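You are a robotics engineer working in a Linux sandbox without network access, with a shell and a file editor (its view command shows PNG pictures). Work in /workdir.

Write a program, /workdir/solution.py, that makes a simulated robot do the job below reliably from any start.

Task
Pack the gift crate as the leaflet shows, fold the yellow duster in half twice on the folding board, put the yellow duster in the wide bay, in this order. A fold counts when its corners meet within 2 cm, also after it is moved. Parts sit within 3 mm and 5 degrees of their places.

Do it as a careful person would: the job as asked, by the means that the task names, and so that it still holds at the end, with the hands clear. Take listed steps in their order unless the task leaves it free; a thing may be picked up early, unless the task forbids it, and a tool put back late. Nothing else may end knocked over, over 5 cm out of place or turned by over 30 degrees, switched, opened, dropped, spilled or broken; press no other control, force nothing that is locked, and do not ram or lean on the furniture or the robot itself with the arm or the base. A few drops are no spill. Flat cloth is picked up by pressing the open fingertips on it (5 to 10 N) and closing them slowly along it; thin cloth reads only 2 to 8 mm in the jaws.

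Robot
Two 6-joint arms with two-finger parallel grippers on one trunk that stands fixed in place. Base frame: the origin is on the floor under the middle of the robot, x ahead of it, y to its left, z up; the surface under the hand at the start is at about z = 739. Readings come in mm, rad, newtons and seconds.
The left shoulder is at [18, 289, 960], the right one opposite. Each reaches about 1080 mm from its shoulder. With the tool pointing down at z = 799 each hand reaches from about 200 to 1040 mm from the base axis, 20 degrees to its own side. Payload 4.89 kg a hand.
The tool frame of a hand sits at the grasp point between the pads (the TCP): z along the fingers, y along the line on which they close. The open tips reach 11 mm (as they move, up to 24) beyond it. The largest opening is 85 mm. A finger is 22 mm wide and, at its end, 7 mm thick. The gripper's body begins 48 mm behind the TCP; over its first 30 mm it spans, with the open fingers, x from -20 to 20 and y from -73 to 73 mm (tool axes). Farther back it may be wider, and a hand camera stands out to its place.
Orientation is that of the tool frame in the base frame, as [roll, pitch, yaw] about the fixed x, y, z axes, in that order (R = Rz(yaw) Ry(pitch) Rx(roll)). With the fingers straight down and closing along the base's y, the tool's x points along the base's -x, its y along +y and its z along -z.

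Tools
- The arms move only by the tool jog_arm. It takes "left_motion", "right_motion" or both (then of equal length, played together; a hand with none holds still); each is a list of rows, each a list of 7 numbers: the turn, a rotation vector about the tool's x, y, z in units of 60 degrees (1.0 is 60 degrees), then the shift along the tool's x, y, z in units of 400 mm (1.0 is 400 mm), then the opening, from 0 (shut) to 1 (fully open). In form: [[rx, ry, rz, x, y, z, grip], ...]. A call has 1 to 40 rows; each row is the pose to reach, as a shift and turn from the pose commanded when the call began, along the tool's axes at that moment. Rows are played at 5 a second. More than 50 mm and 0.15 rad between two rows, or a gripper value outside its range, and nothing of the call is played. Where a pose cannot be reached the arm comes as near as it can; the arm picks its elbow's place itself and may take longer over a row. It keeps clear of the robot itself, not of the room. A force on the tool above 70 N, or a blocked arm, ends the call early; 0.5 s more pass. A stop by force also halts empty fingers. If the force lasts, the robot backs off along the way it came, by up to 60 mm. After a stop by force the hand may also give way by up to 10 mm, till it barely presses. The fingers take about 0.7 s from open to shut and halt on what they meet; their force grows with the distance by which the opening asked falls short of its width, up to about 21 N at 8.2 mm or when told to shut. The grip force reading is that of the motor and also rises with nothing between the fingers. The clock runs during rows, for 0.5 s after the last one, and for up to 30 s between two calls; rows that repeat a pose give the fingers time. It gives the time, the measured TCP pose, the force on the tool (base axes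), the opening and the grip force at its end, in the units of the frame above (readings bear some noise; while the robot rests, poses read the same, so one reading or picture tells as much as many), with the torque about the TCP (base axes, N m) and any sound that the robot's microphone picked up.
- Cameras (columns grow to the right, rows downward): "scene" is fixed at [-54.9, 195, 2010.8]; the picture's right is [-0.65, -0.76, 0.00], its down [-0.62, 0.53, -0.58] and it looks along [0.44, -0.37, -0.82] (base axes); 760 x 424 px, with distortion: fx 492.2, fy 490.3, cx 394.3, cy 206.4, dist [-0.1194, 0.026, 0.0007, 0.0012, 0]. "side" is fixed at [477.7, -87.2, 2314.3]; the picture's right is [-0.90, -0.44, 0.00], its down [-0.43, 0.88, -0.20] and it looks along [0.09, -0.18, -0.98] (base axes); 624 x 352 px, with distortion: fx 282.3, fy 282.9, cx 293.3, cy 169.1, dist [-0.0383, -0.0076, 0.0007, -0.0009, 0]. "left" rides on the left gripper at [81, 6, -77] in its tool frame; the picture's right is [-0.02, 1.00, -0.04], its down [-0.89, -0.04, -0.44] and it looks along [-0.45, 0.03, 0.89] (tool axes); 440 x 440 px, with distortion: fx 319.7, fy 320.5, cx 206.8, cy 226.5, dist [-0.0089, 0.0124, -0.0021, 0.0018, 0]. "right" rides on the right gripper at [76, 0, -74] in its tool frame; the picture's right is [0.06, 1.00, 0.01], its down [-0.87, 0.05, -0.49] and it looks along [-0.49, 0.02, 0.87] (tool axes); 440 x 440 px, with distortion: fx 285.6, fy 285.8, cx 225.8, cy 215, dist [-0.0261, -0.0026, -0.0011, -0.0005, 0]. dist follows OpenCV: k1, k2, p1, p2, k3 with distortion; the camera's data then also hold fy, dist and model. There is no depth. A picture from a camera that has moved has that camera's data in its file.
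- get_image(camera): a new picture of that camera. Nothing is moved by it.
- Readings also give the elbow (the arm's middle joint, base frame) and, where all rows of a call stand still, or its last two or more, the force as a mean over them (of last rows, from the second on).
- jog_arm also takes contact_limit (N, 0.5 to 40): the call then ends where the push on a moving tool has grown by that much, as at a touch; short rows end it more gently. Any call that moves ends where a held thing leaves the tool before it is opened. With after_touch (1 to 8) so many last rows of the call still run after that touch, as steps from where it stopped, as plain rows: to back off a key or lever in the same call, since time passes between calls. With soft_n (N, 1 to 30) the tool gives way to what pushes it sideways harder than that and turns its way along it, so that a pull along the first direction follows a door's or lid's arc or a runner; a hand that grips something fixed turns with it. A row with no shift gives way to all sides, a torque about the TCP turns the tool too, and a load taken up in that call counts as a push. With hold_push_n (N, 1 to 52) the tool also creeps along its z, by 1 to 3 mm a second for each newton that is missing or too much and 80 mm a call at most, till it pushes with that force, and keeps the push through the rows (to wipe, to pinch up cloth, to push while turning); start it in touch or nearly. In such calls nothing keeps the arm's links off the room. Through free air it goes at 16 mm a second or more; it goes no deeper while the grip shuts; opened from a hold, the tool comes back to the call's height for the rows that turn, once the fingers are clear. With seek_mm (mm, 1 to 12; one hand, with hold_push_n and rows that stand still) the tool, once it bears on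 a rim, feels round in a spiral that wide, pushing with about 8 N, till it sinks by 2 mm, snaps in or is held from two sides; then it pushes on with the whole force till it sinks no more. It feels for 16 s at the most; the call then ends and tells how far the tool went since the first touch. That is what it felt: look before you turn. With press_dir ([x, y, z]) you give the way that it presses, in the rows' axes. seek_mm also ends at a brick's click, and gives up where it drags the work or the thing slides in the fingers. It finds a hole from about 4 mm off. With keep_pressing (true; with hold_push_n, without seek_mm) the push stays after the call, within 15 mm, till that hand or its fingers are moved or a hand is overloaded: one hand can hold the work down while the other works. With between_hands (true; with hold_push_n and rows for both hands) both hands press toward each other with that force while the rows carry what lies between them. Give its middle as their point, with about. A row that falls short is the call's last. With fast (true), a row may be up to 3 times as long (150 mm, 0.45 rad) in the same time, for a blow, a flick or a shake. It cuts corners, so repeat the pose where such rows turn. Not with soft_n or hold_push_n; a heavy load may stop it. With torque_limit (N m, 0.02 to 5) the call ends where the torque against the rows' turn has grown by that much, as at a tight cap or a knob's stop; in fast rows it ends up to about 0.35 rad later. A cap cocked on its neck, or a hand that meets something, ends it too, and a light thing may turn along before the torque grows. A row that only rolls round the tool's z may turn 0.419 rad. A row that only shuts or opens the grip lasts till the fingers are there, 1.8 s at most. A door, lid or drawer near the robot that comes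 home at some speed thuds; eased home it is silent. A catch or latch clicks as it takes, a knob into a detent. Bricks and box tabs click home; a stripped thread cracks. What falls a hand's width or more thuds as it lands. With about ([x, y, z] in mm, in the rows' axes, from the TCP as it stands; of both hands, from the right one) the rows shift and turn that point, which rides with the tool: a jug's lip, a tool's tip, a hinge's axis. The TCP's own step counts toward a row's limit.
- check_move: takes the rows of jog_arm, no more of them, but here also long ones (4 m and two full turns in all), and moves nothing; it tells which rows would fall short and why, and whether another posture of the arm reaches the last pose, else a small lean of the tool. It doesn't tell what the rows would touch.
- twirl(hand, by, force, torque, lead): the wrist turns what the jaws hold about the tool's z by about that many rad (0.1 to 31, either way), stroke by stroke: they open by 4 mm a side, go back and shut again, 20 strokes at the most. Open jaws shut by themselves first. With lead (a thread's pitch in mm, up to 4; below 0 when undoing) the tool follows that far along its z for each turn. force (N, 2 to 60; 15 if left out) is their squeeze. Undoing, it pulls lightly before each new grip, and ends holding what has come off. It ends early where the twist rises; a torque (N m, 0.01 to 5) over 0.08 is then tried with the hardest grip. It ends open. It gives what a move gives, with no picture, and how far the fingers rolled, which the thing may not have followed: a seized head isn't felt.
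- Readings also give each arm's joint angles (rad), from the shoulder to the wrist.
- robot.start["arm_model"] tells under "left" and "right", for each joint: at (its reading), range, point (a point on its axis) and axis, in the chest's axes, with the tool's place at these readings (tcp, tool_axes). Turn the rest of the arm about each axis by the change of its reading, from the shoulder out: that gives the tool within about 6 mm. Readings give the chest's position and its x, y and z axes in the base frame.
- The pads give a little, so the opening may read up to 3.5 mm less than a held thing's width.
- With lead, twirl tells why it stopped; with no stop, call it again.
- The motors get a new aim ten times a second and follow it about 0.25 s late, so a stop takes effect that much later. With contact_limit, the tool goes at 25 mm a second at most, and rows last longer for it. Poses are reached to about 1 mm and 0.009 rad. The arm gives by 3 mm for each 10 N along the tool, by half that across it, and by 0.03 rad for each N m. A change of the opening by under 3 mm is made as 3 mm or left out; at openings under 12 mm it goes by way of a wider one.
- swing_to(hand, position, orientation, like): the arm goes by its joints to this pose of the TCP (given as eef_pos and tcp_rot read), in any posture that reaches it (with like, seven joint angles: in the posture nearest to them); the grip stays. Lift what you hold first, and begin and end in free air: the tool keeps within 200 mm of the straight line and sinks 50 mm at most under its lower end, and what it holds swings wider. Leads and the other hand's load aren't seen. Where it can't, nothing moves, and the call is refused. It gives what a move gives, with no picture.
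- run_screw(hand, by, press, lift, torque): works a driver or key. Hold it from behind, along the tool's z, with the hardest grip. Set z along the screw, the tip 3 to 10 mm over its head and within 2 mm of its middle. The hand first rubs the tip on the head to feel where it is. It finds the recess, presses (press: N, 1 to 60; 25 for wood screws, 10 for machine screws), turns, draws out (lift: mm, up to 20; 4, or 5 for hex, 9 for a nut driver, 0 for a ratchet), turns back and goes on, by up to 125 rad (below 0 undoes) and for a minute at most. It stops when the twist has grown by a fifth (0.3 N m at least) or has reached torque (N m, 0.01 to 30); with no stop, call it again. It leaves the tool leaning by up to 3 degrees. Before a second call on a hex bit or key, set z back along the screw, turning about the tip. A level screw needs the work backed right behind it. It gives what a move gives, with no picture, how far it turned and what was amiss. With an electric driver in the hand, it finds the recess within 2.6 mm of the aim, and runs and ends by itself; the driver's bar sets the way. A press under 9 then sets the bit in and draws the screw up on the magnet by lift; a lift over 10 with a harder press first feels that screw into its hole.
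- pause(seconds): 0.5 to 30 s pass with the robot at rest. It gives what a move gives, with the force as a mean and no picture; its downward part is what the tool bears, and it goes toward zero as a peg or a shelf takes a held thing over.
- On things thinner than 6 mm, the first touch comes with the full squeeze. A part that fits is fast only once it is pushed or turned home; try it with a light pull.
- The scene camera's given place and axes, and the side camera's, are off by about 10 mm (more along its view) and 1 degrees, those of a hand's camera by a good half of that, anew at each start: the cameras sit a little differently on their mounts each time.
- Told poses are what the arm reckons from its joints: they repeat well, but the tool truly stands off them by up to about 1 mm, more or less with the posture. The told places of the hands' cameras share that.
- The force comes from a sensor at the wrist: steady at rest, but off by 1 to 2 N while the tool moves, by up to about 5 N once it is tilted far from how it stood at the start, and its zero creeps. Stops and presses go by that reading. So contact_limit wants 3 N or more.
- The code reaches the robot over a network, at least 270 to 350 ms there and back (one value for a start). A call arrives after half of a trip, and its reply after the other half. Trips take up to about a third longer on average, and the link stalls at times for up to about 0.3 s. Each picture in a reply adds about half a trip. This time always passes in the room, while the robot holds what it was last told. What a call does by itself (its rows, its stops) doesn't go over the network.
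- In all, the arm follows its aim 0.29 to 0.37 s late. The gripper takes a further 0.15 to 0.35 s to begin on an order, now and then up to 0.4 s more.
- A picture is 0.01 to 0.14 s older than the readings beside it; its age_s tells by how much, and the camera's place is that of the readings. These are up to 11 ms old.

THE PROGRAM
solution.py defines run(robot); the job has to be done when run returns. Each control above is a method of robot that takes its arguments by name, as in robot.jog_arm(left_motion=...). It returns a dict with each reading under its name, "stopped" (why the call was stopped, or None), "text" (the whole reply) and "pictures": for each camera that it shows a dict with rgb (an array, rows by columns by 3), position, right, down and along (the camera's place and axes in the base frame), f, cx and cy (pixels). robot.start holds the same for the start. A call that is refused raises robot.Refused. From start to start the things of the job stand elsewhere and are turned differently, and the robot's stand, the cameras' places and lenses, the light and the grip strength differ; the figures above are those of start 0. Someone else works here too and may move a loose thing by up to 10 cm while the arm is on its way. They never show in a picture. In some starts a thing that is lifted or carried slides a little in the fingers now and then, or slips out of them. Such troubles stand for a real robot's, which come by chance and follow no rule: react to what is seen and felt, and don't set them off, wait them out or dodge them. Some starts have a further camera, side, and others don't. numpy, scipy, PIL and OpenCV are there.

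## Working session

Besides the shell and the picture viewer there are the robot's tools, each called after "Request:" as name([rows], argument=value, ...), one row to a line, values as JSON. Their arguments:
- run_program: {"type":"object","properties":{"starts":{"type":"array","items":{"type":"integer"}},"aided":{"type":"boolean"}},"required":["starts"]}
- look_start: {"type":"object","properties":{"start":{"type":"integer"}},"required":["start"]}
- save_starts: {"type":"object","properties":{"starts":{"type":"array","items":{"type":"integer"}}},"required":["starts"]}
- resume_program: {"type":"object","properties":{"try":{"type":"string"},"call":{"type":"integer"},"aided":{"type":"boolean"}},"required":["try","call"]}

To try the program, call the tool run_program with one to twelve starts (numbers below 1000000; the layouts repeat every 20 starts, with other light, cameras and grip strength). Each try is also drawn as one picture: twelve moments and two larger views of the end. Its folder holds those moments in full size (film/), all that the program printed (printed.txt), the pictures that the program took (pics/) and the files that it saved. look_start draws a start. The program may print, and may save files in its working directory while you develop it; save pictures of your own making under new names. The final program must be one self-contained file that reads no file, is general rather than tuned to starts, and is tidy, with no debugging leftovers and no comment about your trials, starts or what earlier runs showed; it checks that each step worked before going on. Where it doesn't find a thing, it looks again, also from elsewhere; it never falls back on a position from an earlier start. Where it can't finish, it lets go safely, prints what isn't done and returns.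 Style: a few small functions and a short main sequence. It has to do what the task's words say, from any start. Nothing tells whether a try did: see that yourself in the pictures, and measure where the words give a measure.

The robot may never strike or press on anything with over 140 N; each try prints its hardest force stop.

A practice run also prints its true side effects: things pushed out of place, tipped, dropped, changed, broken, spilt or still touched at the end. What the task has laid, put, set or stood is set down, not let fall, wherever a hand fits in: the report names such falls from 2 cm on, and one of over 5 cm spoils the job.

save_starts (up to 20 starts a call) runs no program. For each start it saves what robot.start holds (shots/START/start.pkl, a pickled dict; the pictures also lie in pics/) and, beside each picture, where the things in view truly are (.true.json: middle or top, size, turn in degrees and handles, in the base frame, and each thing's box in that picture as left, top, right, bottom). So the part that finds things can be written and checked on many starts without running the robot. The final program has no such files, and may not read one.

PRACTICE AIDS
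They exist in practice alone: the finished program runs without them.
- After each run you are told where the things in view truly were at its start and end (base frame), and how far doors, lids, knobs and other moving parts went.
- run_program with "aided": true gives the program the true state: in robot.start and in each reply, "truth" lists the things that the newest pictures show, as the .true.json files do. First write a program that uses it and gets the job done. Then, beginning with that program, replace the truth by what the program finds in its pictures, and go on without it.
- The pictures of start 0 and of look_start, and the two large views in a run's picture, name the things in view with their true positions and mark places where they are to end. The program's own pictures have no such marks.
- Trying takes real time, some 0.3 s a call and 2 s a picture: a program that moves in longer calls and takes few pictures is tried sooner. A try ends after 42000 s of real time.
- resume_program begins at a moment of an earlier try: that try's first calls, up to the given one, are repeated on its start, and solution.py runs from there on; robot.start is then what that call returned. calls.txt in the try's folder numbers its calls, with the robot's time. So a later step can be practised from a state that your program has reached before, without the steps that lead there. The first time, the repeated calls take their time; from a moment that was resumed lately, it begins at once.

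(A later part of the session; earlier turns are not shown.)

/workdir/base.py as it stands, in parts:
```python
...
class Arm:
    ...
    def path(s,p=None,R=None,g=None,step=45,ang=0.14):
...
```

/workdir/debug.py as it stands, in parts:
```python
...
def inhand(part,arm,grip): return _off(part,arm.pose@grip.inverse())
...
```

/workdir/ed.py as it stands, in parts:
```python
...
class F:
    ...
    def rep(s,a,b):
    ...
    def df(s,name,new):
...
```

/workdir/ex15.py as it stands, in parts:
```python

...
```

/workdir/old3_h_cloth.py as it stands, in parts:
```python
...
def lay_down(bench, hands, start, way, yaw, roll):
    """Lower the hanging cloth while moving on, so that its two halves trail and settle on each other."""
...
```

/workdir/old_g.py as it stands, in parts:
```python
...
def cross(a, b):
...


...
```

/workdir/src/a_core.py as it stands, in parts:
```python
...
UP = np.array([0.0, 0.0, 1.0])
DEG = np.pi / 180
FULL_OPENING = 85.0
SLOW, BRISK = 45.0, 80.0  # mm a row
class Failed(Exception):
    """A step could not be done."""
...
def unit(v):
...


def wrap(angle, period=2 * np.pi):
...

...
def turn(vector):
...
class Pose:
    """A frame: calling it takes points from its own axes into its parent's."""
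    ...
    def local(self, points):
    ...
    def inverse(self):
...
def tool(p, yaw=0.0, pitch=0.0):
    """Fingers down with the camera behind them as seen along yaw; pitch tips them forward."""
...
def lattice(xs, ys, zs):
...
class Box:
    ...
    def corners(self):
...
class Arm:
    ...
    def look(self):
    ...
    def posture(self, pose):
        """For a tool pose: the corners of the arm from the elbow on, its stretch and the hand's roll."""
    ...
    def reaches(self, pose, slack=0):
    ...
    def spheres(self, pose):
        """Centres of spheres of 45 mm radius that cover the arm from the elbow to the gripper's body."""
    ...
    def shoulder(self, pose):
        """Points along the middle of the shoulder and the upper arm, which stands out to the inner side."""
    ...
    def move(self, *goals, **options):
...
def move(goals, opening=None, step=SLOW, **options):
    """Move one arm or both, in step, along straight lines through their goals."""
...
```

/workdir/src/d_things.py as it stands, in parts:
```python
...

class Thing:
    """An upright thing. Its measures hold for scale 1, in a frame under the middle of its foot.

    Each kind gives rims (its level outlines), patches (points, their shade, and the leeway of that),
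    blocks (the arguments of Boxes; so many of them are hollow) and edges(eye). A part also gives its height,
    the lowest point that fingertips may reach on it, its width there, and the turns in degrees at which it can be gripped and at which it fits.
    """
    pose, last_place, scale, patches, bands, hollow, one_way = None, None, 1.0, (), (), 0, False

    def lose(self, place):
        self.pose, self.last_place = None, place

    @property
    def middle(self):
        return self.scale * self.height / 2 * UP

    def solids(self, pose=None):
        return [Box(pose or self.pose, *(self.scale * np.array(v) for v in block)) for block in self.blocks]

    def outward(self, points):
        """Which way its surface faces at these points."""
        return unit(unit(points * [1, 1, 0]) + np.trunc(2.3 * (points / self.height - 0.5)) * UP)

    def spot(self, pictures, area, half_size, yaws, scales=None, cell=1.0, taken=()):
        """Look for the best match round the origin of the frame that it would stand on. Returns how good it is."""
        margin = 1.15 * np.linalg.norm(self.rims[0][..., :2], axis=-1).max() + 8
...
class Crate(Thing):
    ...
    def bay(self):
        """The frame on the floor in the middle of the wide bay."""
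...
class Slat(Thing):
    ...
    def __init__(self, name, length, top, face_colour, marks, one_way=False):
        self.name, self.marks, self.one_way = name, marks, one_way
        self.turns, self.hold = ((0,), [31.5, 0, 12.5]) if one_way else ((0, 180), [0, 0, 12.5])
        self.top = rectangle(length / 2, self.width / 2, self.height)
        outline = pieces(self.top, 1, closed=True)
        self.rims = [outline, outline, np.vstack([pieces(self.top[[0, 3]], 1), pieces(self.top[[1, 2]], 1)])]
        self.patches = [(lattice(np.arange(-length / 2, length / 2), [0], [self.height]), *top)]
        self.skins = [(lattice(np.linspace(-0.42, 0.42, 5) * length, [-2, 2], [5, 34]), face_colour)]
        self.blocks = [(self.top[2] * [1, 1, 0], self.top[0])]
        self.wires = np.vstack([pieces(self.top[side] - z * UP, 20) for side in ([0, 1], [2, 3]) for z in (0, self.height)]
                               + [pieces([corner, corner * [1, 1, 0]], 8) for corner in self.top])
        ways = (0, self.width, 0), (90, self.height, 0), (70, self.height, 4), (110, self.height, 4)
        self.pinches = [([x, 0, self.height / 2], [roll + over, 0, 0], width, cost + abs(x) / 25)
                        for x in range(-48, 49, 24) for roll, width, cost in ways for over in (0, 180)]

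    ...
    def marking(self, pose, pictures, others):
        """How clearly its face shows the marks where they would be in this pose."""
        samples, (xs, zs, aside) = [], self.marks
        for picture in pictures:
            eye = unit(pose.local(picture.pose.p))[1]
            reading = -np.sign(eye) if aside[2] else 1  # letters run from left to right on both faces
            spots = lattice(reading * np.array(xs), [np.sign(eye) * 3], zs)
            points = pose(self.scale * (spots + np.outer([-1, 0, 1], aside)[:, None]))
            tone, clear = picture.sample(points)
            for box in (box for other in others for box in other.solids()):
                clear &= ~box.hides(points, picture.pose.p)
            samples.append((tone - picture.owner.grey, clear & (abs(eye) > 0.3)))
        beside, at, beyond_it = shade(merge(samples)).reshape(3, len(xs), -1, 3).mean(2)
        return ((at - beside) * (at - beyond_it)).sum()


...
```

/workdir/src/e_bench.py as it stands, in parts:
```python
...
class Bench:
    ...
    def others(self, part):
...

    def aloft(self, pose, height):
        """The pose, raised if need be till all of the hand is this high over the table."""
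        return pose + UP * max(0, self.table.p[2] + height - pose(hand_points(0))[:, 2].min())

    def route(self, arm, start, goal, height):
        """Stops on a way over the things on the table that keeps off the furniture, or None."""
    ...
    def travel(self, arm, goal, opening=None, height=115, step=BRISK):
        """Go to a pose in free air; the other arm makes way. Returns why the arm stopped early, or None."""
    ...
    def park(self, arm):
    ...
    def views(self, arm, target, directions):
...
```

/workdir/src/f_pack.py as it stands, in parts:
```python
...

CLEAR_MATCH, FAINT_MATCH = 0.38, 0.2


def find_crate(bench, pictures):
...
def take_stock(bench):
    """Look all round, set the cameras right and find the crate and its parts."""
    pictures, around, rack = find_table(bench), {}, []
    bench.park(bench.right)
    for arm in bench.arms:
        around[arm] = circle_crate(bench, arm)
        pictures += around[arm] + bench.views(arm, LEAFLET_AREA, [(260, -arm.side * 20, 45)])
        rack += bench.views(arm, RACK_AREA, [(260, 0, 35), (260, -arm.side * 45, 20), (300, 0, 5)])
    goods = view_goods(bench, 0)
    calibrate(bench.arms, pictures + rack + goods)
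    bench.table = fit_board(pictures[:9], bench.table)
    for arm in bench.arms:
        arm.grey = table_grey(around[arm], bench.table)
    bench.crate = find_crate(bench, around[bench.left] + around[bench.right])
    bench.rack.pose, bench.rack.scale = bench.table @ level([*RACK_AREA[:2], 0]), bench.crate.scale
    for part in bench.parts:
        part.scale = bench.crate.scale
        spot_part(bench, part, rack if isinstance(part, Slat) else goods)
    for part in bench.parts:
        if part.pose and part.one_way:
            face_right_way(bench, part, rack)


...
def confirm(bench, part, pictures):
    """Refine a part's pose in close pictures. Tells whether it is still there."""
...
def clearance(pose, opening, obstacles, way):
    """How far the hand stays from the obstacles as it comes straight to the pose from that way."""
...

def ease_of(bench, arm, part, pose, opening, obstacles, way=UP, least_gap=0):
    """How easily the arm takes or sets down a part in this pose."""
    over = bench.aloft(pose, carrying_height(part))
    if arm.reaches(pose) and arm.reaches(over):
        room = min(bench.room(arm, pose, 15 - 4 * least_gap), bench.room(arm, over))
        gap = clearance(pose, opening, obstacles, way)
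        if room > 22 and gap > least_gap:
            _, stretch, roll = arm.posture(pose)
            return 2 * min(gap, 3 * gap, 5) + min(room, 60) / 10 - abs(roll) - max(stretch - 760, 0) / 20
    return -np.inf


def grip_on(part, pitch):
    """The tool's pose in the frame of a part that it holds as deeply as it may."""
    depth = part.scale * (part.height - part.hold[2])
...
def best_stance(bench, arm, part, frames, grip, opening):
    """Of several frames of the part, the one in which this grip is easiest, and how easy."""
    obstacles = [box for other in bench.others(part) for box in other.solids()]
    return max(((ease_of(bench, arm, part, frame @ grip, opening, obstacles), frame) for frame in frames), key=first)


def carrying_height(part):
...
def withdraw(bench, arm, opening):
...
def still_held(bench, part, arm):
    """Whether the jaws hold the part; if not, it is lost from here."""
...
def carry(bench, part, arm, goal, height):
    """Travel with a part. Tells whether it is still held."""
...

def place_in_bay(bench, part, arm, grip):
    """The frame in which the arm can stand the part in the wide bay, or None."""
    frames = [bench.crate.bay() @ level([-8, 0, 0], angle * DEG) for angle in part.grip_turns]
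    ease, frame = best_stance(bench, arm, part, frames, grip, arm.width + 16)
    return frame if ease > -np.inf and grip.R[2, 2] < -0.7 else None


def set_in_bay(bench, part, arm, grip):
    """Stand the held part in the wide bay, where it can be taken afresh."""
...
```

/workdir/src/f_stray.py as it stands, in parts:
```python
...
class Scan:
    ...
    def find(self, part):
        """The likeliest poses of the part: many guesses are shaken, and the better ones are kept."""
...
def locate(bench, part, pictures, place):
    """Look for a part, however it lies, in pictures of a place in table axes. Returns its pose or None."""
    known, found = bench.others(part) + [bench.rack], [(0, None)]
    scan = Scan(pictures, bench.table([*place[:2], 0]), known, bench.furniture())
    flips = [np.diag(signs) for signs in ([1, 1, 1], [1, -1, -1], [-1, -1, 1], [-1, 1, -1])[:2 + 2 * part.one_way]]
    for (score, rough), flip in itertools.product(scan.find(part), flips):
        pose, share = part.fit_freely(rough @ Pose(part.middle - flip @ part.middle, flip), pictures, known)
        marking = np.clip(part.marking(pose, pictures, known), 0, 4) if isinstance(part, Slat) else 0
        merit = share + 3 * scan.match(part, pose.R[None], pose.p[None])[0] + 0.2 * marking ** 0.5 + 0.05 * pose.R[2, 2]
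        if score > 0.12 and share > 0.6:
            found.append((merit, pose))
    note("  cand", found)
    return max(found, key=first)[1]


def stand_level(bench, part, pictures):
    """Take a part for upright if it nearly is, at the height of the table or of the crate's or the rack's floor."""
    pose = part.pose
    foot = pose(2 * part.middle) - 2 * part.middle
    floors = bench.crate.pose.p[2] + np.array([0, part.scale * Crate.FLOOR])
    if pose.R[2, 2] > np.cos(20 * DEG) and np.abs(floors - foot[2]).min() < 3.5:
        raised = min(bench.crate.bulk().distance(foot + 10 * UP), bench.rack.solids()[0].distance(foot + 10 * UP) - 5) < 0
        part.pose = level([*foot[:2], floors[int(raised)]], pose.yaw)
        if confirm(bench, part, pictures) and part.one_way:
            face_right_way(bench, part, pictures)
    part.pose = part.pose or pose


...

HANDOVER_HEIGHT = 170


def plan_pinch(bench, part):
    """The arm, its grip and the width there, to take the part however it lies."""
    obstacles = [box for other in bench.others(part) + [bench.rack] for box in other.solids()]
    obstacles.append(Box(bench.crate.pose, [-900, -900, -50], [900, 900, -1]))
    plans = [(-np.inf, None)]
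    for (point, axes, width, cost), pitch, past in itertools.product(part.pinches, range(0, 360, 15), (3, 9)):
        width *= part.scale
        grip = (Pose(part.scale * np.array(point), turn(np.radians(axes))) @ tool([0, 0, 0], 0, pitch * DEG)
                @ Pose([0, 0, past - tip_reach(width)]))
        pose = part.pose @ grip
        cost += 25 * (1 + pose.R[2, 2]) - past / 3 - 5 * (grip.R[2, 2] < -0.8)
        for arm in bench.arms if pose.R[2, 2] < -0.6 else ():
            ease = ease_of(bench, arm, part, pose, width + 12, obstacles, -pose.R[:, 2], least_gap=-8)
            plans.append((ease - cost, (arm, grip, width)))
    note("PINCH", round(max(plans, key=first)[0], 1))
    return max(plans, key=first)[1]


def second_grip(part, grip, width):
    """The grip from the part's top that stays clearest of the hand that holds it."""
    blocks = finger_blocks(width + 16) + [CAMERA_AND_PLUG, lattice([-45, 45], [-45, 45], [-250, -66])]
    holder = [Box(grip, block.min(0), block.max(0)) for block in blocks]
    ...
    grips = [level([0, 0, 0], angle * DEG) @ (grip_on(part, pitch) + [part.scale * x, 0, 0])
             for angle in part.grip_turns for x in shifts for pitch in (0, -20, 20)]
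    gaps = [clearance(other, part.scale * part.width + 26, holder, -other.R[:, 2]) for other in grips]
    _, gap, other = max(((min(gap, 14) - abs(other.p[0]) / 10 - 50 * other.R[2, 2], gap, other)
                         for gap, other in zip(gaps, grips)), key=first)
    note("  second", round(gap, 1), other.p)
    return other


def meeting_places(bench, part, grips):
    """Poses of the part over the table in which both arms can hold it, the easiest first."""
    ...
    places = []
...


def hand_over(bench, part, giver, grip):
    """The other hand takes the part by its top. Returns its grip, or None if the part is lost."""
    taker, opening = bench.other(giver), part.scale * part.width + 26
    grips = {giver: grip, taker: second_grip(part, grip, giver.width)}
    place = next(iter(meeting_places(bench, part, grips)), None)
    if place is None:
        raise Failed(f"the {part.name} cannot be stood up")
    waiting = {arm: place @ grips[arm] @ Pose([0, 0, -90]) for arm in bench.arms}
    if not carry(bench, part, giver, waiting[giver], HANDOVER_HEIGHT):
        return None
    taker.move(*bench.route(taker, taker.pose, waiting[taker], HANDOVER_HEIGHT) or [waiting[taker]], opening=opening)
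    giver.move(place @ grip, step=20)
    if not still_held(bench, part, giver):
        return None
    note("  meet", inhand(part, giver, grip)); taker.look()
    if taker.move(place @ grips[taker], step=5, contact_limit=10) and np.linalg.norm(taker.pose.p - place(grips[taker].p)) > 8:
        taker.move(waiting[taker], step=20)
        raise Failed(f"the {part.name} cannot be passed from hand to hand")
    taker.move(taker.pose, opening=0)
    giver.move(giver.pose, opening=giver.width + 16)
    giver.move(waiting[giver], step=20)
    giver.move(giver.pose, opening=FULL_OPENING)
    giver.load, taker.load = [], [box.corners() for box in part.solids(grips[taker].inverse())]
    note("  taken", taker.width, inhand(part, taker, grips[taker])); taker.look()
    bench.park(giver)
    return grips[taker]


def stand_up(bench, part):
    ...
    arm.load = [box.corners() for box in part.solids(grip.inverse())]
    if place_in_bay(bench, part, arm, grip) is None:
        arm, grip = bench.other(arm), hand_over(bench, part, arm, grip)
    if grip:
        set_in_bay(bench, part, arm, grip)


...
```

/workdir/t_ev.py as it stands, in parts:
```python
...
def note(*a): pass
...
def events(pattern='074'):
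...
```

```bash
cd /workdir && python3 - <<'EOF'
from ed import F
with F('src/d_things.py') as f:
    f.rep('''        ways = (0, self.width, 0), (90, self.height, 0), (70, self.height, 4), (110, self.height, 4)
''','''        ways = [(0, self.width, 0)] + [(90 + off, self.height, abs(off) / 2.5) for off in range(-30, 31, 15)]
''')
    f.rep("clear & (abs(eye) > 0.3)))","clear * (abs(eye) > 0.3) * (eye / 0.3) ** 4))")
with F('src/f_pack.py') as f:
    f.df('face_right_way','''
def face_right_way(bench, slat, pictures, ways):
    """Tell by its slots or letters in which of these ways a board stands; the first is the likeliest."""
    poses, yaw = [slat.flipped(slat.pose, way) for way in ways], (slat.pose.yaw - bench.table.yaw) / DEG
    yaw = 30 + wrap(yaw + 60, 180)
    for direction in ((240, yaw, 38), (220, yaw + 15, 30), (220, yaw - 15, 45), (240, yaw - 180, 35), None):
        markings = [slat.marking(pose, pictures, bench.others(slat)) if pictures else 0 for pose in poses]
        note("slots", np.round(markings, 2))
        if max(markings) > max(sorted(markings)[-2], 0) + 0.05:
            slat.pose = poses[np.argmax(markings)]
            return
        pictures = direction and bench.views(bench.right, bench.table.local(slat.pose(15 * UP)), [direction])
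    if slat.one_way:
        raise Failed(f"the slots of the {slat.name} are not to be seen")
''')
    f.rep("face_right_way(bench, part, rack)","face_right_way(bench, part, rack, (AS_IS, END_FOR_END))")
    f.df('ease_of','''
def ease_of(bench, arm, part, pose, opening, obstacles, way=UP, least_gap=0):
    """How easily the arm takes or sets down a part in this pose."""
    over, other = bench.aloft(pose, carrying_height(part)), bench.other(arm)
    if arm.reaches(pose) and arm.reaches(over) and bench.arm_height(arm, pose) > 90:
        room = min(bench.room(arm, pose, 15 - 4 * least_gap), bench.room(arm, over))
        gap = clearance(pose, opening, obstacles, way)
        if room > 22 and gap > least_gap:
            _, stretch, roll = arm.posture(pose)
            cramped = 230 - cdist(arm.spheres(over), other.spheres(other.rest)).min()
            strain = abs(roll) + max(stretch - 760, 0) / 20 + max(cramped, 0) / 8
            return 2 * min(gap, 3 * gap, 5) + min(room, 60) / 10 - strain
    return -np.inf
''')
    f.rep('''    obstacles = [box for other in bench.others(part) for box in other.solids()]
    return max(((ease_of''','''    on_table = bench.crate.pose.local(frames[0].p)[2] < 2.5
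    obstacles = [box for other in bench.others(part) + [bench.rack] * int(on_table) for box in other.solids()]
    return max(((ease_of''')
    f.rep('''def place_in_bay(''','''def lay_down(bench, arm):
    """Lay whatever the hand holds in the wide bay, as it hangs."""
    pose = tool(bench.crate.bay().p, bench.crate.pose.yaw)
    pose = pose + (pose.p - pose(np.vstack(arm.load).mean(0))) * [1, 1, 0]
    bench.travel(arm, bench.aloft(pose, SWINGING_HEIGHT), None, SWINGING_HEIGHT, SLOW)
    arm.move(pose + 25 * UP, step=5, contact_limit=5)
    withdraw(bench, arm, min(arm.width + 16, FULL_OPENING))


def place_in_bay(''')
    f.rep('''CLEAR_MATCH, FAINT_MATCH = 0.38, 0.2
''','''CLEAR_MATCH, FAINT_MATCH = 0.38, 0.2
SWINGING_HEIGHT = 170  # at which a part clears all else, however it is held
''')
with F('src/e_bench.py') as f:
    f.rep('''    def aloft(self''','''    def arm_height(self, arm, pose):
        """How high the arm stays over the table, from the elbow to the wrist."""
        return arm.posture(pose)[0][:-1, 2].min() - 55 - self.table.p[2]

    def aloft(self''')
with F('src/d_things.py') as f:
    f.rep('''    def outward(self, points):
        """Which way''','''    def flipped(self, pose, signs):
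        """The pose with these axes reversed about the part's middle."""
        return pose @ Pose(self.middle - signs * self.middle, np.diag(signs))

    def outward(self, points):
        """Which way''')
    f.rep('''class Thing:''','''AS_IS, END_FOR_END, UPSIDE_DOWN, BOTH_WAYS = (1, 1, 1), (-1, -1, 1), (1, -1, -1), (-1, 1, -1)


class Thing:''')
    f.rep('''    def lose(self, place):''','''    @property
    def flips(self):
        """The ways in which it fills much the same space."""
        return [AS_IS, UPSIDE_DOWN] + [END_FOR_END, BOTH_WAYS] * self.one_way

    def lose(self, place):''')
with F('src/f_stray.py') as f:
    f.rep('''    flips = [np.diag(signs) for signs in ([1, 1, 1], [1, -1, -1], [-1, -1, 1], [-1, 1, -1])[:2 + 2 * part.one_way]]
''','')
    f.rep("scan.find(part), flips)","scan.find(part), part.flips)")
    f.rep("rough @ Pose(part.middle - flip @ part.middle, flip)","part.flipped(rough, flip)")
    f.rep('''        if confirm(bench, part, pictures) and part.one_way:
            face_right_way(bench, part, pictures)''','''        if confirm(bench, part, pictures) and isinstance(part, Slat):
            face_right_way(bench, part, pictures, part.flips)''')
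    f.rep("HANDOVER_HEIGHT = 170\n\n\n","")
    f.rep('''        cost += 25 * (1 + pose.R[2, 2]) - past / 3 - 5 * (grip.R[2, 2] < -0.8)
''','''        cost += 25 * (1 + pose.R[2, 2]) - past / 3
        if grip.R[2, 2] > -0.8:  # the other hand will have to take it by its top
            cost += 5 + 10 * max(grip.R[2, 2], 0) ** 4 + 2 * max(point[2] - max(part.height - 33, 20), 0)
''')
    f.rep('''for x in shifts for pitch in (0, -20, 20)]''','''for x in shifts for pitch in range(-30, 31, 15)]''')
    f.rep('''    _, gap, other = max(((min(gap, 14) - abs(other.p[0]) / 10 - 50 * other.R[2, 2], gap, other)
                         for gap, other in zip(gaps, grips)), key=first)
    note("  second", round(gap, 1), other.p)
    return other
''','''    costs = [abs(other.p[0]) / 10 + 50 * other.R[2, 2] + 30 * min(other.R[:, 2] @ grip.R[:, 2], 0) ** 2 for other in grips]
    return grips[np.argmax(np.minimum(gaps, 14) - costs)]
''')
    f.df('meeting_places','''
def meeting_place(bench, part, grips):
    """The easiest pose of the part over the table in which both arms can hold it, or None."""
    left, right = (grips[arm].R[:, 2] for arm in bench.arms)
    up, across = -unit(left + right), unit(right - left)
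    places = [(-np.inf, None)]
    for point, yaw, tip in itertools.product(lattice((-60, 30), range(-500, -99, 50), (180, 250)),
                                             range(-40, 41, 20), (-20, 0, 20)):
        turned = turn(UP * yaw * DEG) @ turn([0, tip * DEG, 0]) @ [np.cross(across, up), across, up]
        place = Pose(bench.table(point) - turned @ part.middle, turned)
        stops = [(arm, place @ grips[arm] @ Pose([0, 0, -back])) for back in (0, 90) for arm in bench.arms]
        if all(arm.reaches(pose) and min(bench.room(arm, pose), bench.arm_height(arm, pose) - 70) > 30
               for arm, pose in stops):
            apart = cdist(*(np.vstack([arm.shoulder(pose), arm.spheres(pose)]) for arm, pose in stops[:2])).min()
            cost = (abs(yaw) + abs(tip) + point[2] / 2 + abs(point[1] + 285) / 5 + abs(place.p[1]) / 5) / 10
            places.append((min(apart, 150) / 5 - cost, place))
    return max(places, key=first)[1]
''')
    f.df('hand_over','''
def hand_over(bench, part, giver, grip):
    """The other hand takes the part by its top. Returns its grip, or None if it did not get hold."""
    taker, opening = bench.other(giver), part.scale * part.width + 26
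    grips = {giver: grip, taker: second_grip(part, grip, giver.width)}
    place = meeting_place(bench, part, grips)
    waiting = place and {arm: place @ grips[arm] @ Pose([0, 0, -90]) for arm in bench.arms}
    if not (place and carry(bench, part, giver, waiting[giver], SWINGING_HEIGHT)):
        return None
    taker.move(*bench.route(taker, taker.pose, waiting[taker], SWINGING_HEIGHT) or [waiting[taker]], opening=opening)
    stopped = giver.move(place @ grip, step=20)
    note("  meet", inhand(part, giver, grip)); taker.look()
    stopped = stopped or taker.move(place @ grips[taker], step=5, contact_limit=10) or taker.move(taker.pose, opening=0)
    taken = not stopped and abs(taker.width + 0.5 - part.scale * part.width) < 3
    if taken:
        giver.load, taker.load = [], [box.corners() for box in part.solids(grips[taker].inverse())]
    free = giver if taken else taker
    free.move(free.pose, opening=min(free.width + 16, FULL_OPENING))
    free.move(waiting[free], step=20)
    free.move(free.pose, opening=FULL_OPENING)
    note("  taken", stopped, taker.width, inhand(part, taker, grips[taker])); taker.look()
    bench.park(free)
    return grips[taker] if taken else None
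''')
    f.rep('''    if place_in_bay(bench, part, arm, grip) is None:
        arm, grip = bench.other(arm), hand_over(bench, part, arm, grip)
    if grip:
        set_in_bay(bench, part, arm, grip)
''','''    if place_in_bay(bench, part, arm, grip):
        set_in_bay(bench, part, arm, grip)
    elif other_grip := hand_over(bench, part, arm, grip):
        set_in_bay(bench, part, bench.other(arm), other_grip)
    elif arm.load and still_held(bench, part, arm):
        lay_down(bench, arm)
        part.lose(arm.pose.p)
''')
EOF
cat > t_up.py <<'EOF'
# upright parts treated as unknown
import t_ev
from t_ev import *
for key,k,load in events('074'):
    if not eval(sys.argv[1]) or key[1]>1: continue
    b,part0,pics,T,e=load(vars(t_ev)); f=f'cal/true_{key[0]}_{key[1]}.pkl'; P=list(b.parts)
    if os.path.exists(f): part0.pose=Pose(*pickle.load(open(f,'rb')))
    if key[1]: P[e['packed']].pose=Pose(*pickle.load(open(f'cal/true_{key[0]}_0.pkl','rb')))
    C=[p for p in P if p.pose and p not in b.packed and p.pose.R[2,2]>1-1e-9 and np.linalg.norm((p.pose.p-e['lost'])[:2])<170 and isinstance(p,Slat)==(key[1]==0) and p is not part0]
    for part in [C[i] for i in np.random.default_rng(key[0]).permutation(len(C))[:2]]:
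        old=part.pose; part.pose=None; part.pose=locate(b,part,pics,b.table.local(e['lost'])); out=[]
        if not part.pose: print(key,part.name[:5],'NONE'); part.pose=old; continue
        t0=np.degrees(np.arccos(part.pose.R[2,2])); b.views=lambda *a:out.append('view') or []
        try: stand_level(b,part,pics)
        except Failed as x: out.append(x)
        D=old.inverse()@part.pose; print(key,part.name[:5],'t%d'%t0,D.p.round(1),'y%d'%(D.yaw/DEG),'' if D.R[2,2]>.99999 else 'NOT LEVEL',len(out)); part.pose=old
EOF
timeout 570 sh par.sh t_up.py 1 | paste - - | cut -c1-150
```

```text
    try: stand_level(b,part,pics)	         ~~~~~~~~~~~^^^^^^^^^^^^^
    try: stand_level(b,part,pics)	         ~~~~~~~~~~~^^^^^^^^^^^^^
NameError: name 'err' is not defined	NameError: name 'err' is not defined
  File "/workdir/t_up.py", line 14, in <module>	  File "<string>", line 1396, in stand_level
  File "<string>", line 1011, in confirm	  File "/workdir/t_up.py", line 14, in <module>
  File "<string>", line 1396, in stand_level	  File "<string>", line 1011, in confirm
Traceback (most recent call last):	Traceback (most recent call last):
```

```bash
cd /workdir && ls && wc -l src/*.py debug.py && cat mk.sh && cat par.sh && cat t_ev.py && cat t_up.py
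```

```text
base.py
cal
csum.py
csum.sh
debug.py
dev.py
ed.py
ex1.py
ex10.py
ex11.py
ex12.py
ex13.py
ex14.py
ex15.py
ex16.py
ex17.py
ex18.py
ex19.py
ex2.py
ex20.py
ex21.py
ex22.py
ex23.py
ex24.py
ex25.py
ex26.py
ex27.py
ex28.py
ex29.py
ex3.py
ex30.py
ex31.py
ex32.py
ex4.py
ex5.py
ex6.py
ex7.py
ex8.py
ex9.py
exlib.py
last.sh
mk.sh
mont.py
old2_h_cloth.py
old3_h_cloth.py
old4_h_cloth.py
old5_h_cloth.py
old6_fold.py
old6_pinch.py
old7_fold.py
old8_fold.py
old9_fold.py
old_g.py
old_h_cloth.py
par.sh
pics
psum.py
rsum.py
runs
shots
solution.py
src
src_073
start0
summ.py
t_bases.py
t_bias.py
t_by.py
t_c.py
t_cal.py
t_cloth.py
t_col.py
t_dy.py
t_e2.py
t_e3.py
t_e4.py
t_e5.py
t_e6.py
t_e7.py
t_edge.py
t_ev.py
t_f1.py
t_f2.py
t_f3.py
t_face.py
t_fall.py
t_find.py
t_fitb.py
t_flat.py
t_front.py
t_g.py
t_hand.py
t_heaps.py
t_last.py
t_lay.py
t_m.py
t_pick.py
t_pin.py
t_plan.py
t_pot.py
t_quick.py
t_rack.py
t_reach.py
t_scan.py
t_sel.py
t_side.py
t_sl.py
t_slip.py
t_snap.py
t_stock.py
t_tk.py
t_tr.py
t_true.py
t_up.py
t_vol.py
t_x.py
tools.py
v
   350 src/a_core.py
    52 src/b_calib.py
   108 src/c_vision.py
   287 src/d_things.py
   122 src/e_bench.py
   364 src/f_pack.py
   241 src/f_stray.py
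    95 src/g_clothsee.py
   136 src/h_cloth.py
   334 src/i_fold.py
    18 src/j_main.py
   110 debug.py
  2217 total
# sh mk.sh ex15.py 'A=1;B=2'
(cat src/*.py debug.py $1; echo "$2") > solution.py; python3 -c "import solution"
# sh par.sh script 'cond'
export OMP_NUM_THREADS=1 OPENBLAS_NUM_THREADS=1
python3 $1 "key[0]%2==0 and ($2)" > /tmp/p0 2>&1 & python3 $1 "key[0]%2==1 and ($2)" > /tmp/p1 2>&1; wait; cat /tmp/p0 /tmp/p1 | sort -k3,3 -s
from dev import *
exec(use('a_','b_','c_','d_','e_','f_'))
import os
K=eval(os.environ.get('K','{}'))
def note(*a): pass
NAMES={'long divider':'long pale','short divider':'short dark'}
def events(pattern='074'):
    for d in sorted(glob.glob(f'runs/{pattern}_start*'),key=lambda d:int(d.split('start')[1])):
        s=int(d.split('start')[1]); EV=json.load(open(d+'/events.json')); q=pickle.load(open(d+'/state.pkl','rb'))
        J=json.load(open(d+'/log.json'))['looks']; fs=[f for f in sorted(glob.glob(d+'/pics/*.png'),key=lambda f:int(f.split('/')[-1].split('_')[0])) if '/000_' not in f and f.split('_')[-1] in('left.png','right.png')][-len(J):]
        for i,e in enumerate(EV):
            def load(G,e=e,i=i,J=J,fs=fs,q=q):
                class Rb: start=q['start']
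                Pose=G['Pose']; b=G['Bench'](Rb); b.table=G['level'](q['table'][:3],q['table'][3])
                for a in b.arms: a.mount_error=Pose(*q['arms'][a.name][:2]); a.grey=q['arms'][a.name][2]
                b.crate=G['Crate'](); b.crate.scale=q['crate'][2]; P=list(b.parts)
                for t,p in zip([b.crate]+P,e['things']): t.scale=b.crate.scale; t.pose=p and Pose(p[0],np.array(p[1]))
                for p in P[:e['packed']]: b.packed.append(p); b.crate.add_top(b.crate.pose.local(p.pose(p.scale*p.top))/p.scale)
                L=[(f,l) for f,l in zip(fs,J) if l['tag']==i]; pics=[pic(G,f,getattr(b,l['arm']),l['width']) for f,l in L]
                part=P[e['part']]; nm=NAMES.get(part.name,part.name); twins=[t.pose([0,0,t.height*t.scale/2]) for t in P if t.name==part.name and t.pose]
                T=[t for f,l in L for t in l['truth'] if nm in t['name'] and all(np.linalg.norm(w-t['centre'])>12 for w in twins)]
                T=min(T[::-1],key=lambda t:round(np.linalg.norm(np.subtract(t['centre'],e['lost'])[:2])/20)) if T else None
                for a in b.arms: a.pose=a.rest
                b.rack=G['Rack'](); b.rack.scale=b.crate.scale; b.rack.pose=b.table@G['level']([104,-509,0])
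                return b,part,pics,T,e
            yield (s,i),e['part'],load
if __name__=='__main__':
    ims=[]
    for key,k,load in events():
        if (k<4 or k==10)!=(sys.argv[1]=='slat'): continue
        b,part,pics,T,e=load(globals())
        if not T: print(key,part.name,'unseen'); continue
        c=np.array(T['centre']); print(key,part.name,len(pics),b.table.local(c).round(),'off',round(np.linalg.norm((c-e['lost'])[:2])),'tilt',T['tilt'],'yaw',round(T['yaw']-b.table.yaw/DEG))
        if c[2]<700: continue
        p=min(pics[:6],key=lambda p:np.linalg.norm(p.pixels(c)-[220,170])-100*abs(p.pose.R[2,2]+.87)*-1); u,v=np.clip(p.pixels(c).astype(int),100,340)
        im=p.rgb[v-100:v+100,u-100:u+100].copy(); cv2.circle(im,tuple(p.pixels(c).astype(int)-[u-100,v-100]),3,(0,255,255),1); cv2.putText(im,str(key),(2,14),0,.5,(255,255,255),1); ims.append(im)
    save('v/a.png',tile(ims,6))
# upright parts treated as unknown
import t_ev
from t_ev import *
for key,k,load in events('074'):
    if not eval(sys.argv[1]) or key[1]>1: continue
    b,part0,pics,T,e=load(vars(t_ev)); f=f'cal/true_{key[0]}_{key[1]}.pkl'; P=list(b.parts)
    if os.path.exists(f): part0.pose=Pose(*pickle.load(open(f,'rb')))
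    if key[1]: P[e['packed']].pose=Pose(*pickle.load(open(f'cal/true_{key[0]}_0.pkl','rb')))
    C=[p for p in P if p.pose and p not in b.packed and p.pose.R[2,2]>1-1e-9 and np.linalg.norm((p.pose.p-e['lost'])[:2])<170 and isinstance(p,Slat)==(key[1]==0) and p is not part0]
    for part in [C[i] for i in np.random.default_rng(key[0]).permutation(len(C))[:2]]:
        old=part.pose; part.pose=None; part.pose=locate(b,part,pics,b.table.local(e['lost'])); out=[]
        if not part.pose: print(key,part.name[:5],'NONE'); part.pose=old; continue
        t0=np.degrees(np.arccos(part.pose.R[2,2])); b.views=lambda *a:out.append('view') or []
        try: stand_level(b,part,pics)
        except Failed as x: out.append(x)
        D=old.inverse()@part.pose; print(key,part.name[:5],'t%d'%t0,D.p.round(1),'y%d'%(D.yaw/DEG),'' if D.R[2,2]>.99999 else 'NOT LEVEL',len(out)); part.pose=old
```

```bash
cd /workdir && cat src/a_core.py
```

```text
"""Pack the gift crate by its leaflet, fold the yellow duster twice and lay it in the wide bay.

Lengths are in mm and angles in rad, in the robot's base frame unless a name says otherwise.
"""
import itertools
from collections import namedtuple

import cv2
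import numpy as np
from scipy import ndimage
from scipy.optimize import least_squares
from scipy.spatial.distance import cdist
from scipy.spatial.transform import Rotation

UP = np.array([0.0, 0.0, 1.0])
DEG = np.pi / 180
FULL_OPENING = 85.0
SLOW, BRISK = 45.0, 80.0  # mm a row


class Failed(Exception):
    """A step could not be done."""


def first(items):
    return items[0]


# ---------------------------------------------------------------- geometry

def unit(v):
    return v / np.maximum(np.linalg.norm(v, axis=-1, keepdims=True), 1e-9)


def wrap(angle, period=2 * np.pi):
    return (angle + period / 2) % period - period / 2


def heading(angle):
    return np.array([np.cos(angle), np.sin(angle), 0.0])


def bearing(v):
    return np.arctan2(v[1], v[0])


def turn(vector):
    return cv2.Rodrigues(np.asarray(vector, float))[0]


def turn_vector(matrix):
    return Rotation.from_matrix(matrix).as_rotvec()


class Pose:
    """A frame: calling it takes points from its own axes into its parent's."""

    def __init__(self, p, R=None):
        self.p = np.array(p, float)
        self.R = np.eye(3) if R is None else R

    def __call__(self, points):
        return np.asarray(points, float) @ self.R.T + self.p

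    def __matmul__(self, other):
        return Pose(self(other.p), self.R @ other.R)

    def __add__(self, shift):
        return Pose(self.p + shift, self.R)

    def local(self, points):
        return (np.asarray(points, float) - self.p) @ self.R

    def inverse(self):
        return Pose(-self.p @ self.R, self.R.T)

    @property
    def yaw(self):
        return bearing(self.R[:, 0])


def level(p, yaw=0.0):
    """An upright frame."""
    return Pose(p, turn(UP * yaw))


def tool(p, yaw=0.0, pitch=0.0):
    """Fingers down with the camera behind them as seen along yaw; pitch tips them forward."""
    return Pose(p, turn(UP * yaw) @ turn([0, -pitch, 0]) @ np.diag([-1.0, 1.0, -1.0]))


def tip_reach(opening):
    """How far the fingertips stand beyond the TCP."""
    return np.interp(opening, [0, 17, 34, 51, 68, 85], [23.8, 23.8, 22.7, 20.4, 16.4, 10.5])


def lattice(xs, ys, zs):
    return np.array(list(itertools.product(xs, ys, zs)), float)


def sheet(xs, ys, z=0.0):
    """A level grid of points, indexed by x and then y."""
    return np.stack(np.meshgrid(xs, ys, [z], indexing="ij"), -1)[:, :, 0].astype(float)


def beads(corners):
    """Points at most 35 mm apart along a polyline."""
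    return np.concatenate([np.linspace(a, b, 2 + int(np.linalg.norm(b - a) / 35)) for a, b in zip(corners, corners[1:])])


def finger_blocks(opening):
    """The corners of convex blocks that make up the two fingers, in tool axes."""
    inner, tip = opening / 2, tip_reach(opening)
    levels = [(11, inner, inner + 7, tip), (11, inner, inner + 10, tip - 20), (11, inner, inner + 14, tip - 37),
              (19, inner, inner + 30, tip - 45), (20, 0, max(inner + 30, 62), -80)]
    return [np.vstack([lattice([-x, 0, x], [side * y0, side * y1], [z]) for x, y0, y1, z in pair])
            for side in (1, -1) for pair in zip(levels, levels[1:])]


PALM = lattice([-32, 32], [-40, 40], [-80, -66])
CAMERA_AND_PLUG = np.vstack([lattice([60, 85, 112], [-25, 0, 25], [-105, -68]), lattice([-58], [-20, 20], [-72])])


def hand_points(opening):
    """Points all over the outside of the hand, in tool axes."""
    blocks = finger_blocks(opening)
    return np.vstack(blocks + [(block[:6] + block[6:]) / 2 for block in blocks] + [PALM, CAMERA_AND_PLUG])


def beyond(a, b):
    """The signed distance from a corner, given those from its two faces."""
    return np.hypot(np.maximum(a, 0), np.maximum(b, 0)) + np.minimum(np.maximum(a, b), 0)


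class Box:
    """An obstacle between two corners, given in a frame; its upright edges may be rounded."""

    def __init__(self, frame, low, high, radius=0.0):
        self.frame, self.low, self.high, self.radius = frame, np.array(low, float), np.array(high, float), radius

    def distance(self, points):
        q = self.frame.local(points)
        x, y, z = np.moveaxis(np.maximum(self.low - q, q - self.high), -1, 0)
        return beyond(beyond(x + self.radius, y + self.radius) - self.radius, z)

    def corners(self):
        return self.frame(lattice(*zip(self.low, self.high)))

    def hides(self, points, eye):
        q = self.frame.local(points)
        ray = self.frame.local(eye) - q + 1e-9
        a, b = (self.low + 0.3 - q) / ray, (self.high - 0.3 - q) / ray
        return np.maximum(np.minimum(a, b).max(-1), 0) < np.minimum(np.maximum(a, b).min(-1), 1)


# ---------------------------------------------------------------- cameras

class Picture:
    """A picture and its camera. The owner's mount_error corrects the camera's told place."""

    def __init__(self, data, owner=None):
        self.rgb = np.ascontiguousarray(data["rgb"], np.uint8)
        u, _, vt = np.linalg.svd(np.array([data["right"], data["down"], data["along"]], float).T)
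        self.told = Pose(data["position"], u @ vt)
        self.owner = owner
        self.focal = np.array([data["f"], data.get("fy", data["f"])], float)
        self.centre = np.array([data["cx"], data["cy"]], float)
        self.dist = np.array(data.get("dist", np.zeros(5)), float)
        self.tone = np.log(cv2.GaussianBlur(self.rgb.astype(np.float32), (0, 0), 0.6) + 12)
        self.clear = np.pad(np.ones(np.subtract(self.rgb.shape[:2], 6), np.float32), 3)
        for block in finger_blocks(owner.width + 4) + [PALM] + owner.load if owner else []:
            self.hide(owner.pose(block), margin=9)

    @property
    def pose(self):
        return self.told @ self.owner.mount_error if self.owner else self.told

    def pixels(self, points):
        q = self.pose.local(points)
        depth = np.maximum(q[..., 2], 1e-3)
        x, y = np.clip(q[..., 0] / depth, -1.4, 1.4), np.clip(q[..., 1] / depth, -1.4, 1.4)
        k1, k2, p1, p2, k3 = self.dist
        r = x * x + y * y
        gain = 1 + r * (k1 + r * (k2 + r * k3))
        bent = [x * gain + 2 * p1 * x * y + p2 * (r + 2 * x * x),
                y * gain + 2 * p2 * x * y + p1 * (r + 2 * y * y)]
        return np.stack(bent, -1) * self.focal + self.centre

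    def hide(self, corners, margin=3):
        """Leave out the part of the picture that a convex body covers."""
        hull = cv2.convexHull(self.pixels(corners).round().astype(np.int32))
        cv2.fillConvexPoly(self.clear, hull, 0)
        cv2.polylines(self.clear, [hull], True, 0, 2 * margin)

    def sights(self, pixels):
        """Lines of sight through pixels, in the camera's axes."""
        bent = (np.asarray(pixels, float).reshape(-1, 1, 2) - self.centre) / self.focal
        flat = cv2.undistortPoints(bent, np.eye(3), self.dist).reshape(-1, 2)
        return unit(np.column_stack([flat, np.ones(len(flat))]))

    def on_level(self, pixels, z):
        pose = self.pose
        rays = self.sights(pixels) @ pose.R.T
        return pose.p + rays * (z - pose.p[2]) / np.minimum(rays[:, 2:], -1e-3)

    def at(self, pixels):
        """Log colours at a grid of pixels, and which of them are in clear view."""
        pixels = pixels.astype(np.float32)
        return (cv2.remap(self.tone, pixels, None, cv2.INTER_LINEAR, borderMode=cv2.BORDER_REPLICATE),
                cv2.remap(self.clear, pixels, None, cv2.INTER_NEAREST) > 0)

    def sample(self, points):
        return self.at(self.pixels(points))


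# ---------------------------------------------------------------- arms

class Arm:
    UPPER, FORE, SIDESTEP, WRIST, HAND = 426.0, 392.0, 134.0, 100.0, 242.0

    def __init__(self, robot, name):
        self.robot, self.name = robot, name
        self.side = 1 if name == "left" else -1
        start = robot.start
        self.base = np.add(start["chest position"], start["arm_model"][name]["point"][0])
        self.rest = tool(self.base + [300, self.side * 60, 100])
        self.read(start)
        self.opening = min(self.width, FULL_OPENING)
        self.mount_error = Pose(np.zeros(3))
        self.grey = np.zeros(3)
        self.load = []  # convex blocks of what it holds, in tool axes
        self.picture = Picture(start["pictures"][name], self)
        self.mount = self.pose.inverse() @ self.picture.told

    def read(self, reply):
        key = self.name + "_"
        self.pose = Pose(reply[key + "eef_pos"], Rotation.from_euler("xyz", reply[key + "tcp_rot"]).as_matrix())
        self.width = reply[key + "width"]
        self.force = np.array(reply[key + "wrist_force"], float)
        self.torque = 1000 * np.array(reply[key + "torque"], float)
        self.reply = reply

    def look(self):
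        self.picture = Picture(self.robot.get_image(camera=self.name)["pictures"][self.name], self)
        return self.picture

    def posture(self, pose):
        """For a tool pose: the corners of the arm from the elbow on, its stretch and the hand's roll."""
        wrist = pose([0, 0, -self.HAND])
        out = wrist - self.base
        swing = bearing(out) + self.side * np.arcsin(min(1.0, self.SIDESTEP / np.hypot(*out[:2])))
        left = heading(swing + np.pi / 2)
        ahead = unit(np.cross(pose.R[:, 2], left))
        knuckle = wrist - self.WRIST * ahead
        end = knuckle + self.side * self.SIDESTEP * left
        stretch = np.linalg.norm(end - self.base)
        along = (stretch ** 2 + self.UPPER ** 2 - self.FORE ** 2) / (2 * stretch)
        line = (end - self.base) / stretch
        elbow = self.base + along * line + np.sqrt(max(self.UPPER ** 2 - along ** 2, 0)) * np.cross(line, left)
        roll = np.arctan2(-ahead @ pose.R[:, 1], -ahead @ pose.R[:, 0])
        corners = [elbow, end, end + self.side * 15 * left, knuckle, knuckle - 15 * ahead, wrist,
                   pose([0, 0, -self.HAND - 15]), pose([0, 0, -115])]
        return np.array(corners), stretch, roll

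    def reaches(self, pose, slack=0):
        _, stretch, roll = self.posture(pose)
        return 160 < stretch < 800 + 8 * slack and abs(roll) < 2.92 + 0.08 * slack

    def spheres(self, pose):
        """Centres of spheres of 45 mm radius that cover the arm from the elbow to the gripper's body."""
        return beads(self.posture(pose)[0])

    def shoulder(self, pose):
        """Points along the middle of the shoulder and the upper arm, which stands out to the inner side."""
        elbow, end, outside = self.posture(pose)[0][:3]
        inward = 138 * unit(end - outside)
        return beads([self.base - 160 * UP, self.base, self.base + inward, elbow + inward])

    def coordinates(self, pose):
        """Place, lean and yaw, with the yaw counted the way the wrist can roll."""
        axis = np.cross(-UP, pose.R[:, 2])
        lean = unit(axis) * np.arctan2(np.linalg.norm(axis), -pose.R[2, 2])
        yaw = bearing(-(turn(-lean) @ pose.R)[:, 0])
        near = bearing(pose.p - self.base) + self.posture(pose)[2]
        return np.r_[pose.p, lean[:2], near + wrap(yaw - near)]

    def steps(self, start, goal, step):
        """How many rows the way takes, at so many mm a row."""
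        way = self.coordinates(goal) - self.coordinates(start)
        swing = 0.115 if step <= SLOW else 0.3
        return max(1, int(np.ceil(max(np.linalg.norm(way[:3]) / step, np.linalg.norm(way[3:]) / swing))))

    def line(self, start, goal, count):
        way = np.linspace(self.coordinates(start), self.coordinates(goal), count + 1)[1:]
        return [Pose(c[:3], turn([c[3], c[4], 0]) @ tool(c[:3], c[5]).R) for c in way]

    def rows(self, poses, openings):
        steps = [self.pose.inverse() @ pose for pose in poses]
        return [[*map(float, turn_vector(s.R) / (60 * DEG)), *map(float, s.p / 400), float(w / FULL_OPENING)]
                for s, w in zip(steps, openings)]

    def can_follow(self, poses):
        """Whether the arm keeps clear of the rest of the robot on this way."""
        rows = self.rows(poses, [self.opening] * len(poses))
        return "fall short" not in self.robot.check_move(**{self.name + "_motion": rows[-40:]})["text"]

    def play(self, poses, opening=None, **options):
        return play({self: poses}, opening, **options)

    def move(self, *goals, **options):
        return move({self: goals}, **options)

    def viewpoint(self, target, distance, yaw, slant):
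        """The tool pose that shows the target clear of the fingers, seen at a slant from the vertical."""
        sight = self.mount.R @ unit(np.array([0, -0.18, 1]))
        pose = tool(target, yaw, slant - np.arctan2(-sight[0], sight[2]))
        return pose + -pose.R @ (self.mount.p + distance * sight)


def play(paths, opening=None, **options):
    """Run one arm or both through their poses. Returns why they stopped early, or None."""
    total, done = len(next(iter(paths.values()))), 0
    openings = {arm: np.broadcast_to(arm.opening if opening is None else opening, total) for arm in paths}
    while done < total:
        end = done + 1
        while end < min(total, done + 40) and all(np.trace(arm.pose.R.T @ paths[arm][end].R) > -0.6 for arm in paths):
            end += 1
        rows = {arm.name + "_motion": arm.rows(paths[arm][done:end], openings[arm][done:end]) for arm in paths}
        reply = next(iter(paths)).robot.jog_arm(**rows, **options)
        for arm, poses in paths.items():
            arm.read(reply)
            arm.opening = openings[arm][end - 1]
        if reply["stopped"]:
            return reply["stopped"]
        if any(np.linalg.norm(arm.pose.p - poses[end - 1].p) > 12 for arm, poses in paths.items()):
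            return "the arm fell short"
        done = end
    return None


def move(goals, opening=None, step=SLOW, **options):
    """Move one arm or both, in step, along straight lines through their goals."""
    paths = {arm: [arm.pose] for arm in goals}
    for stage in zip(*goals.values()):
        count = max(arm.steps(paths[arm][-1], goal, step) for arm, goal in zip(goals, stage))
        for arm, goal in zip(goals, stage):
            paths[arm] += arm.line(paths[arm][-1], goal, count)
    if step > SLOW:
        options["fast"] = True
    return play({arm: poses[1:] for arm, poses in paths.items()}, opening, **options)
```

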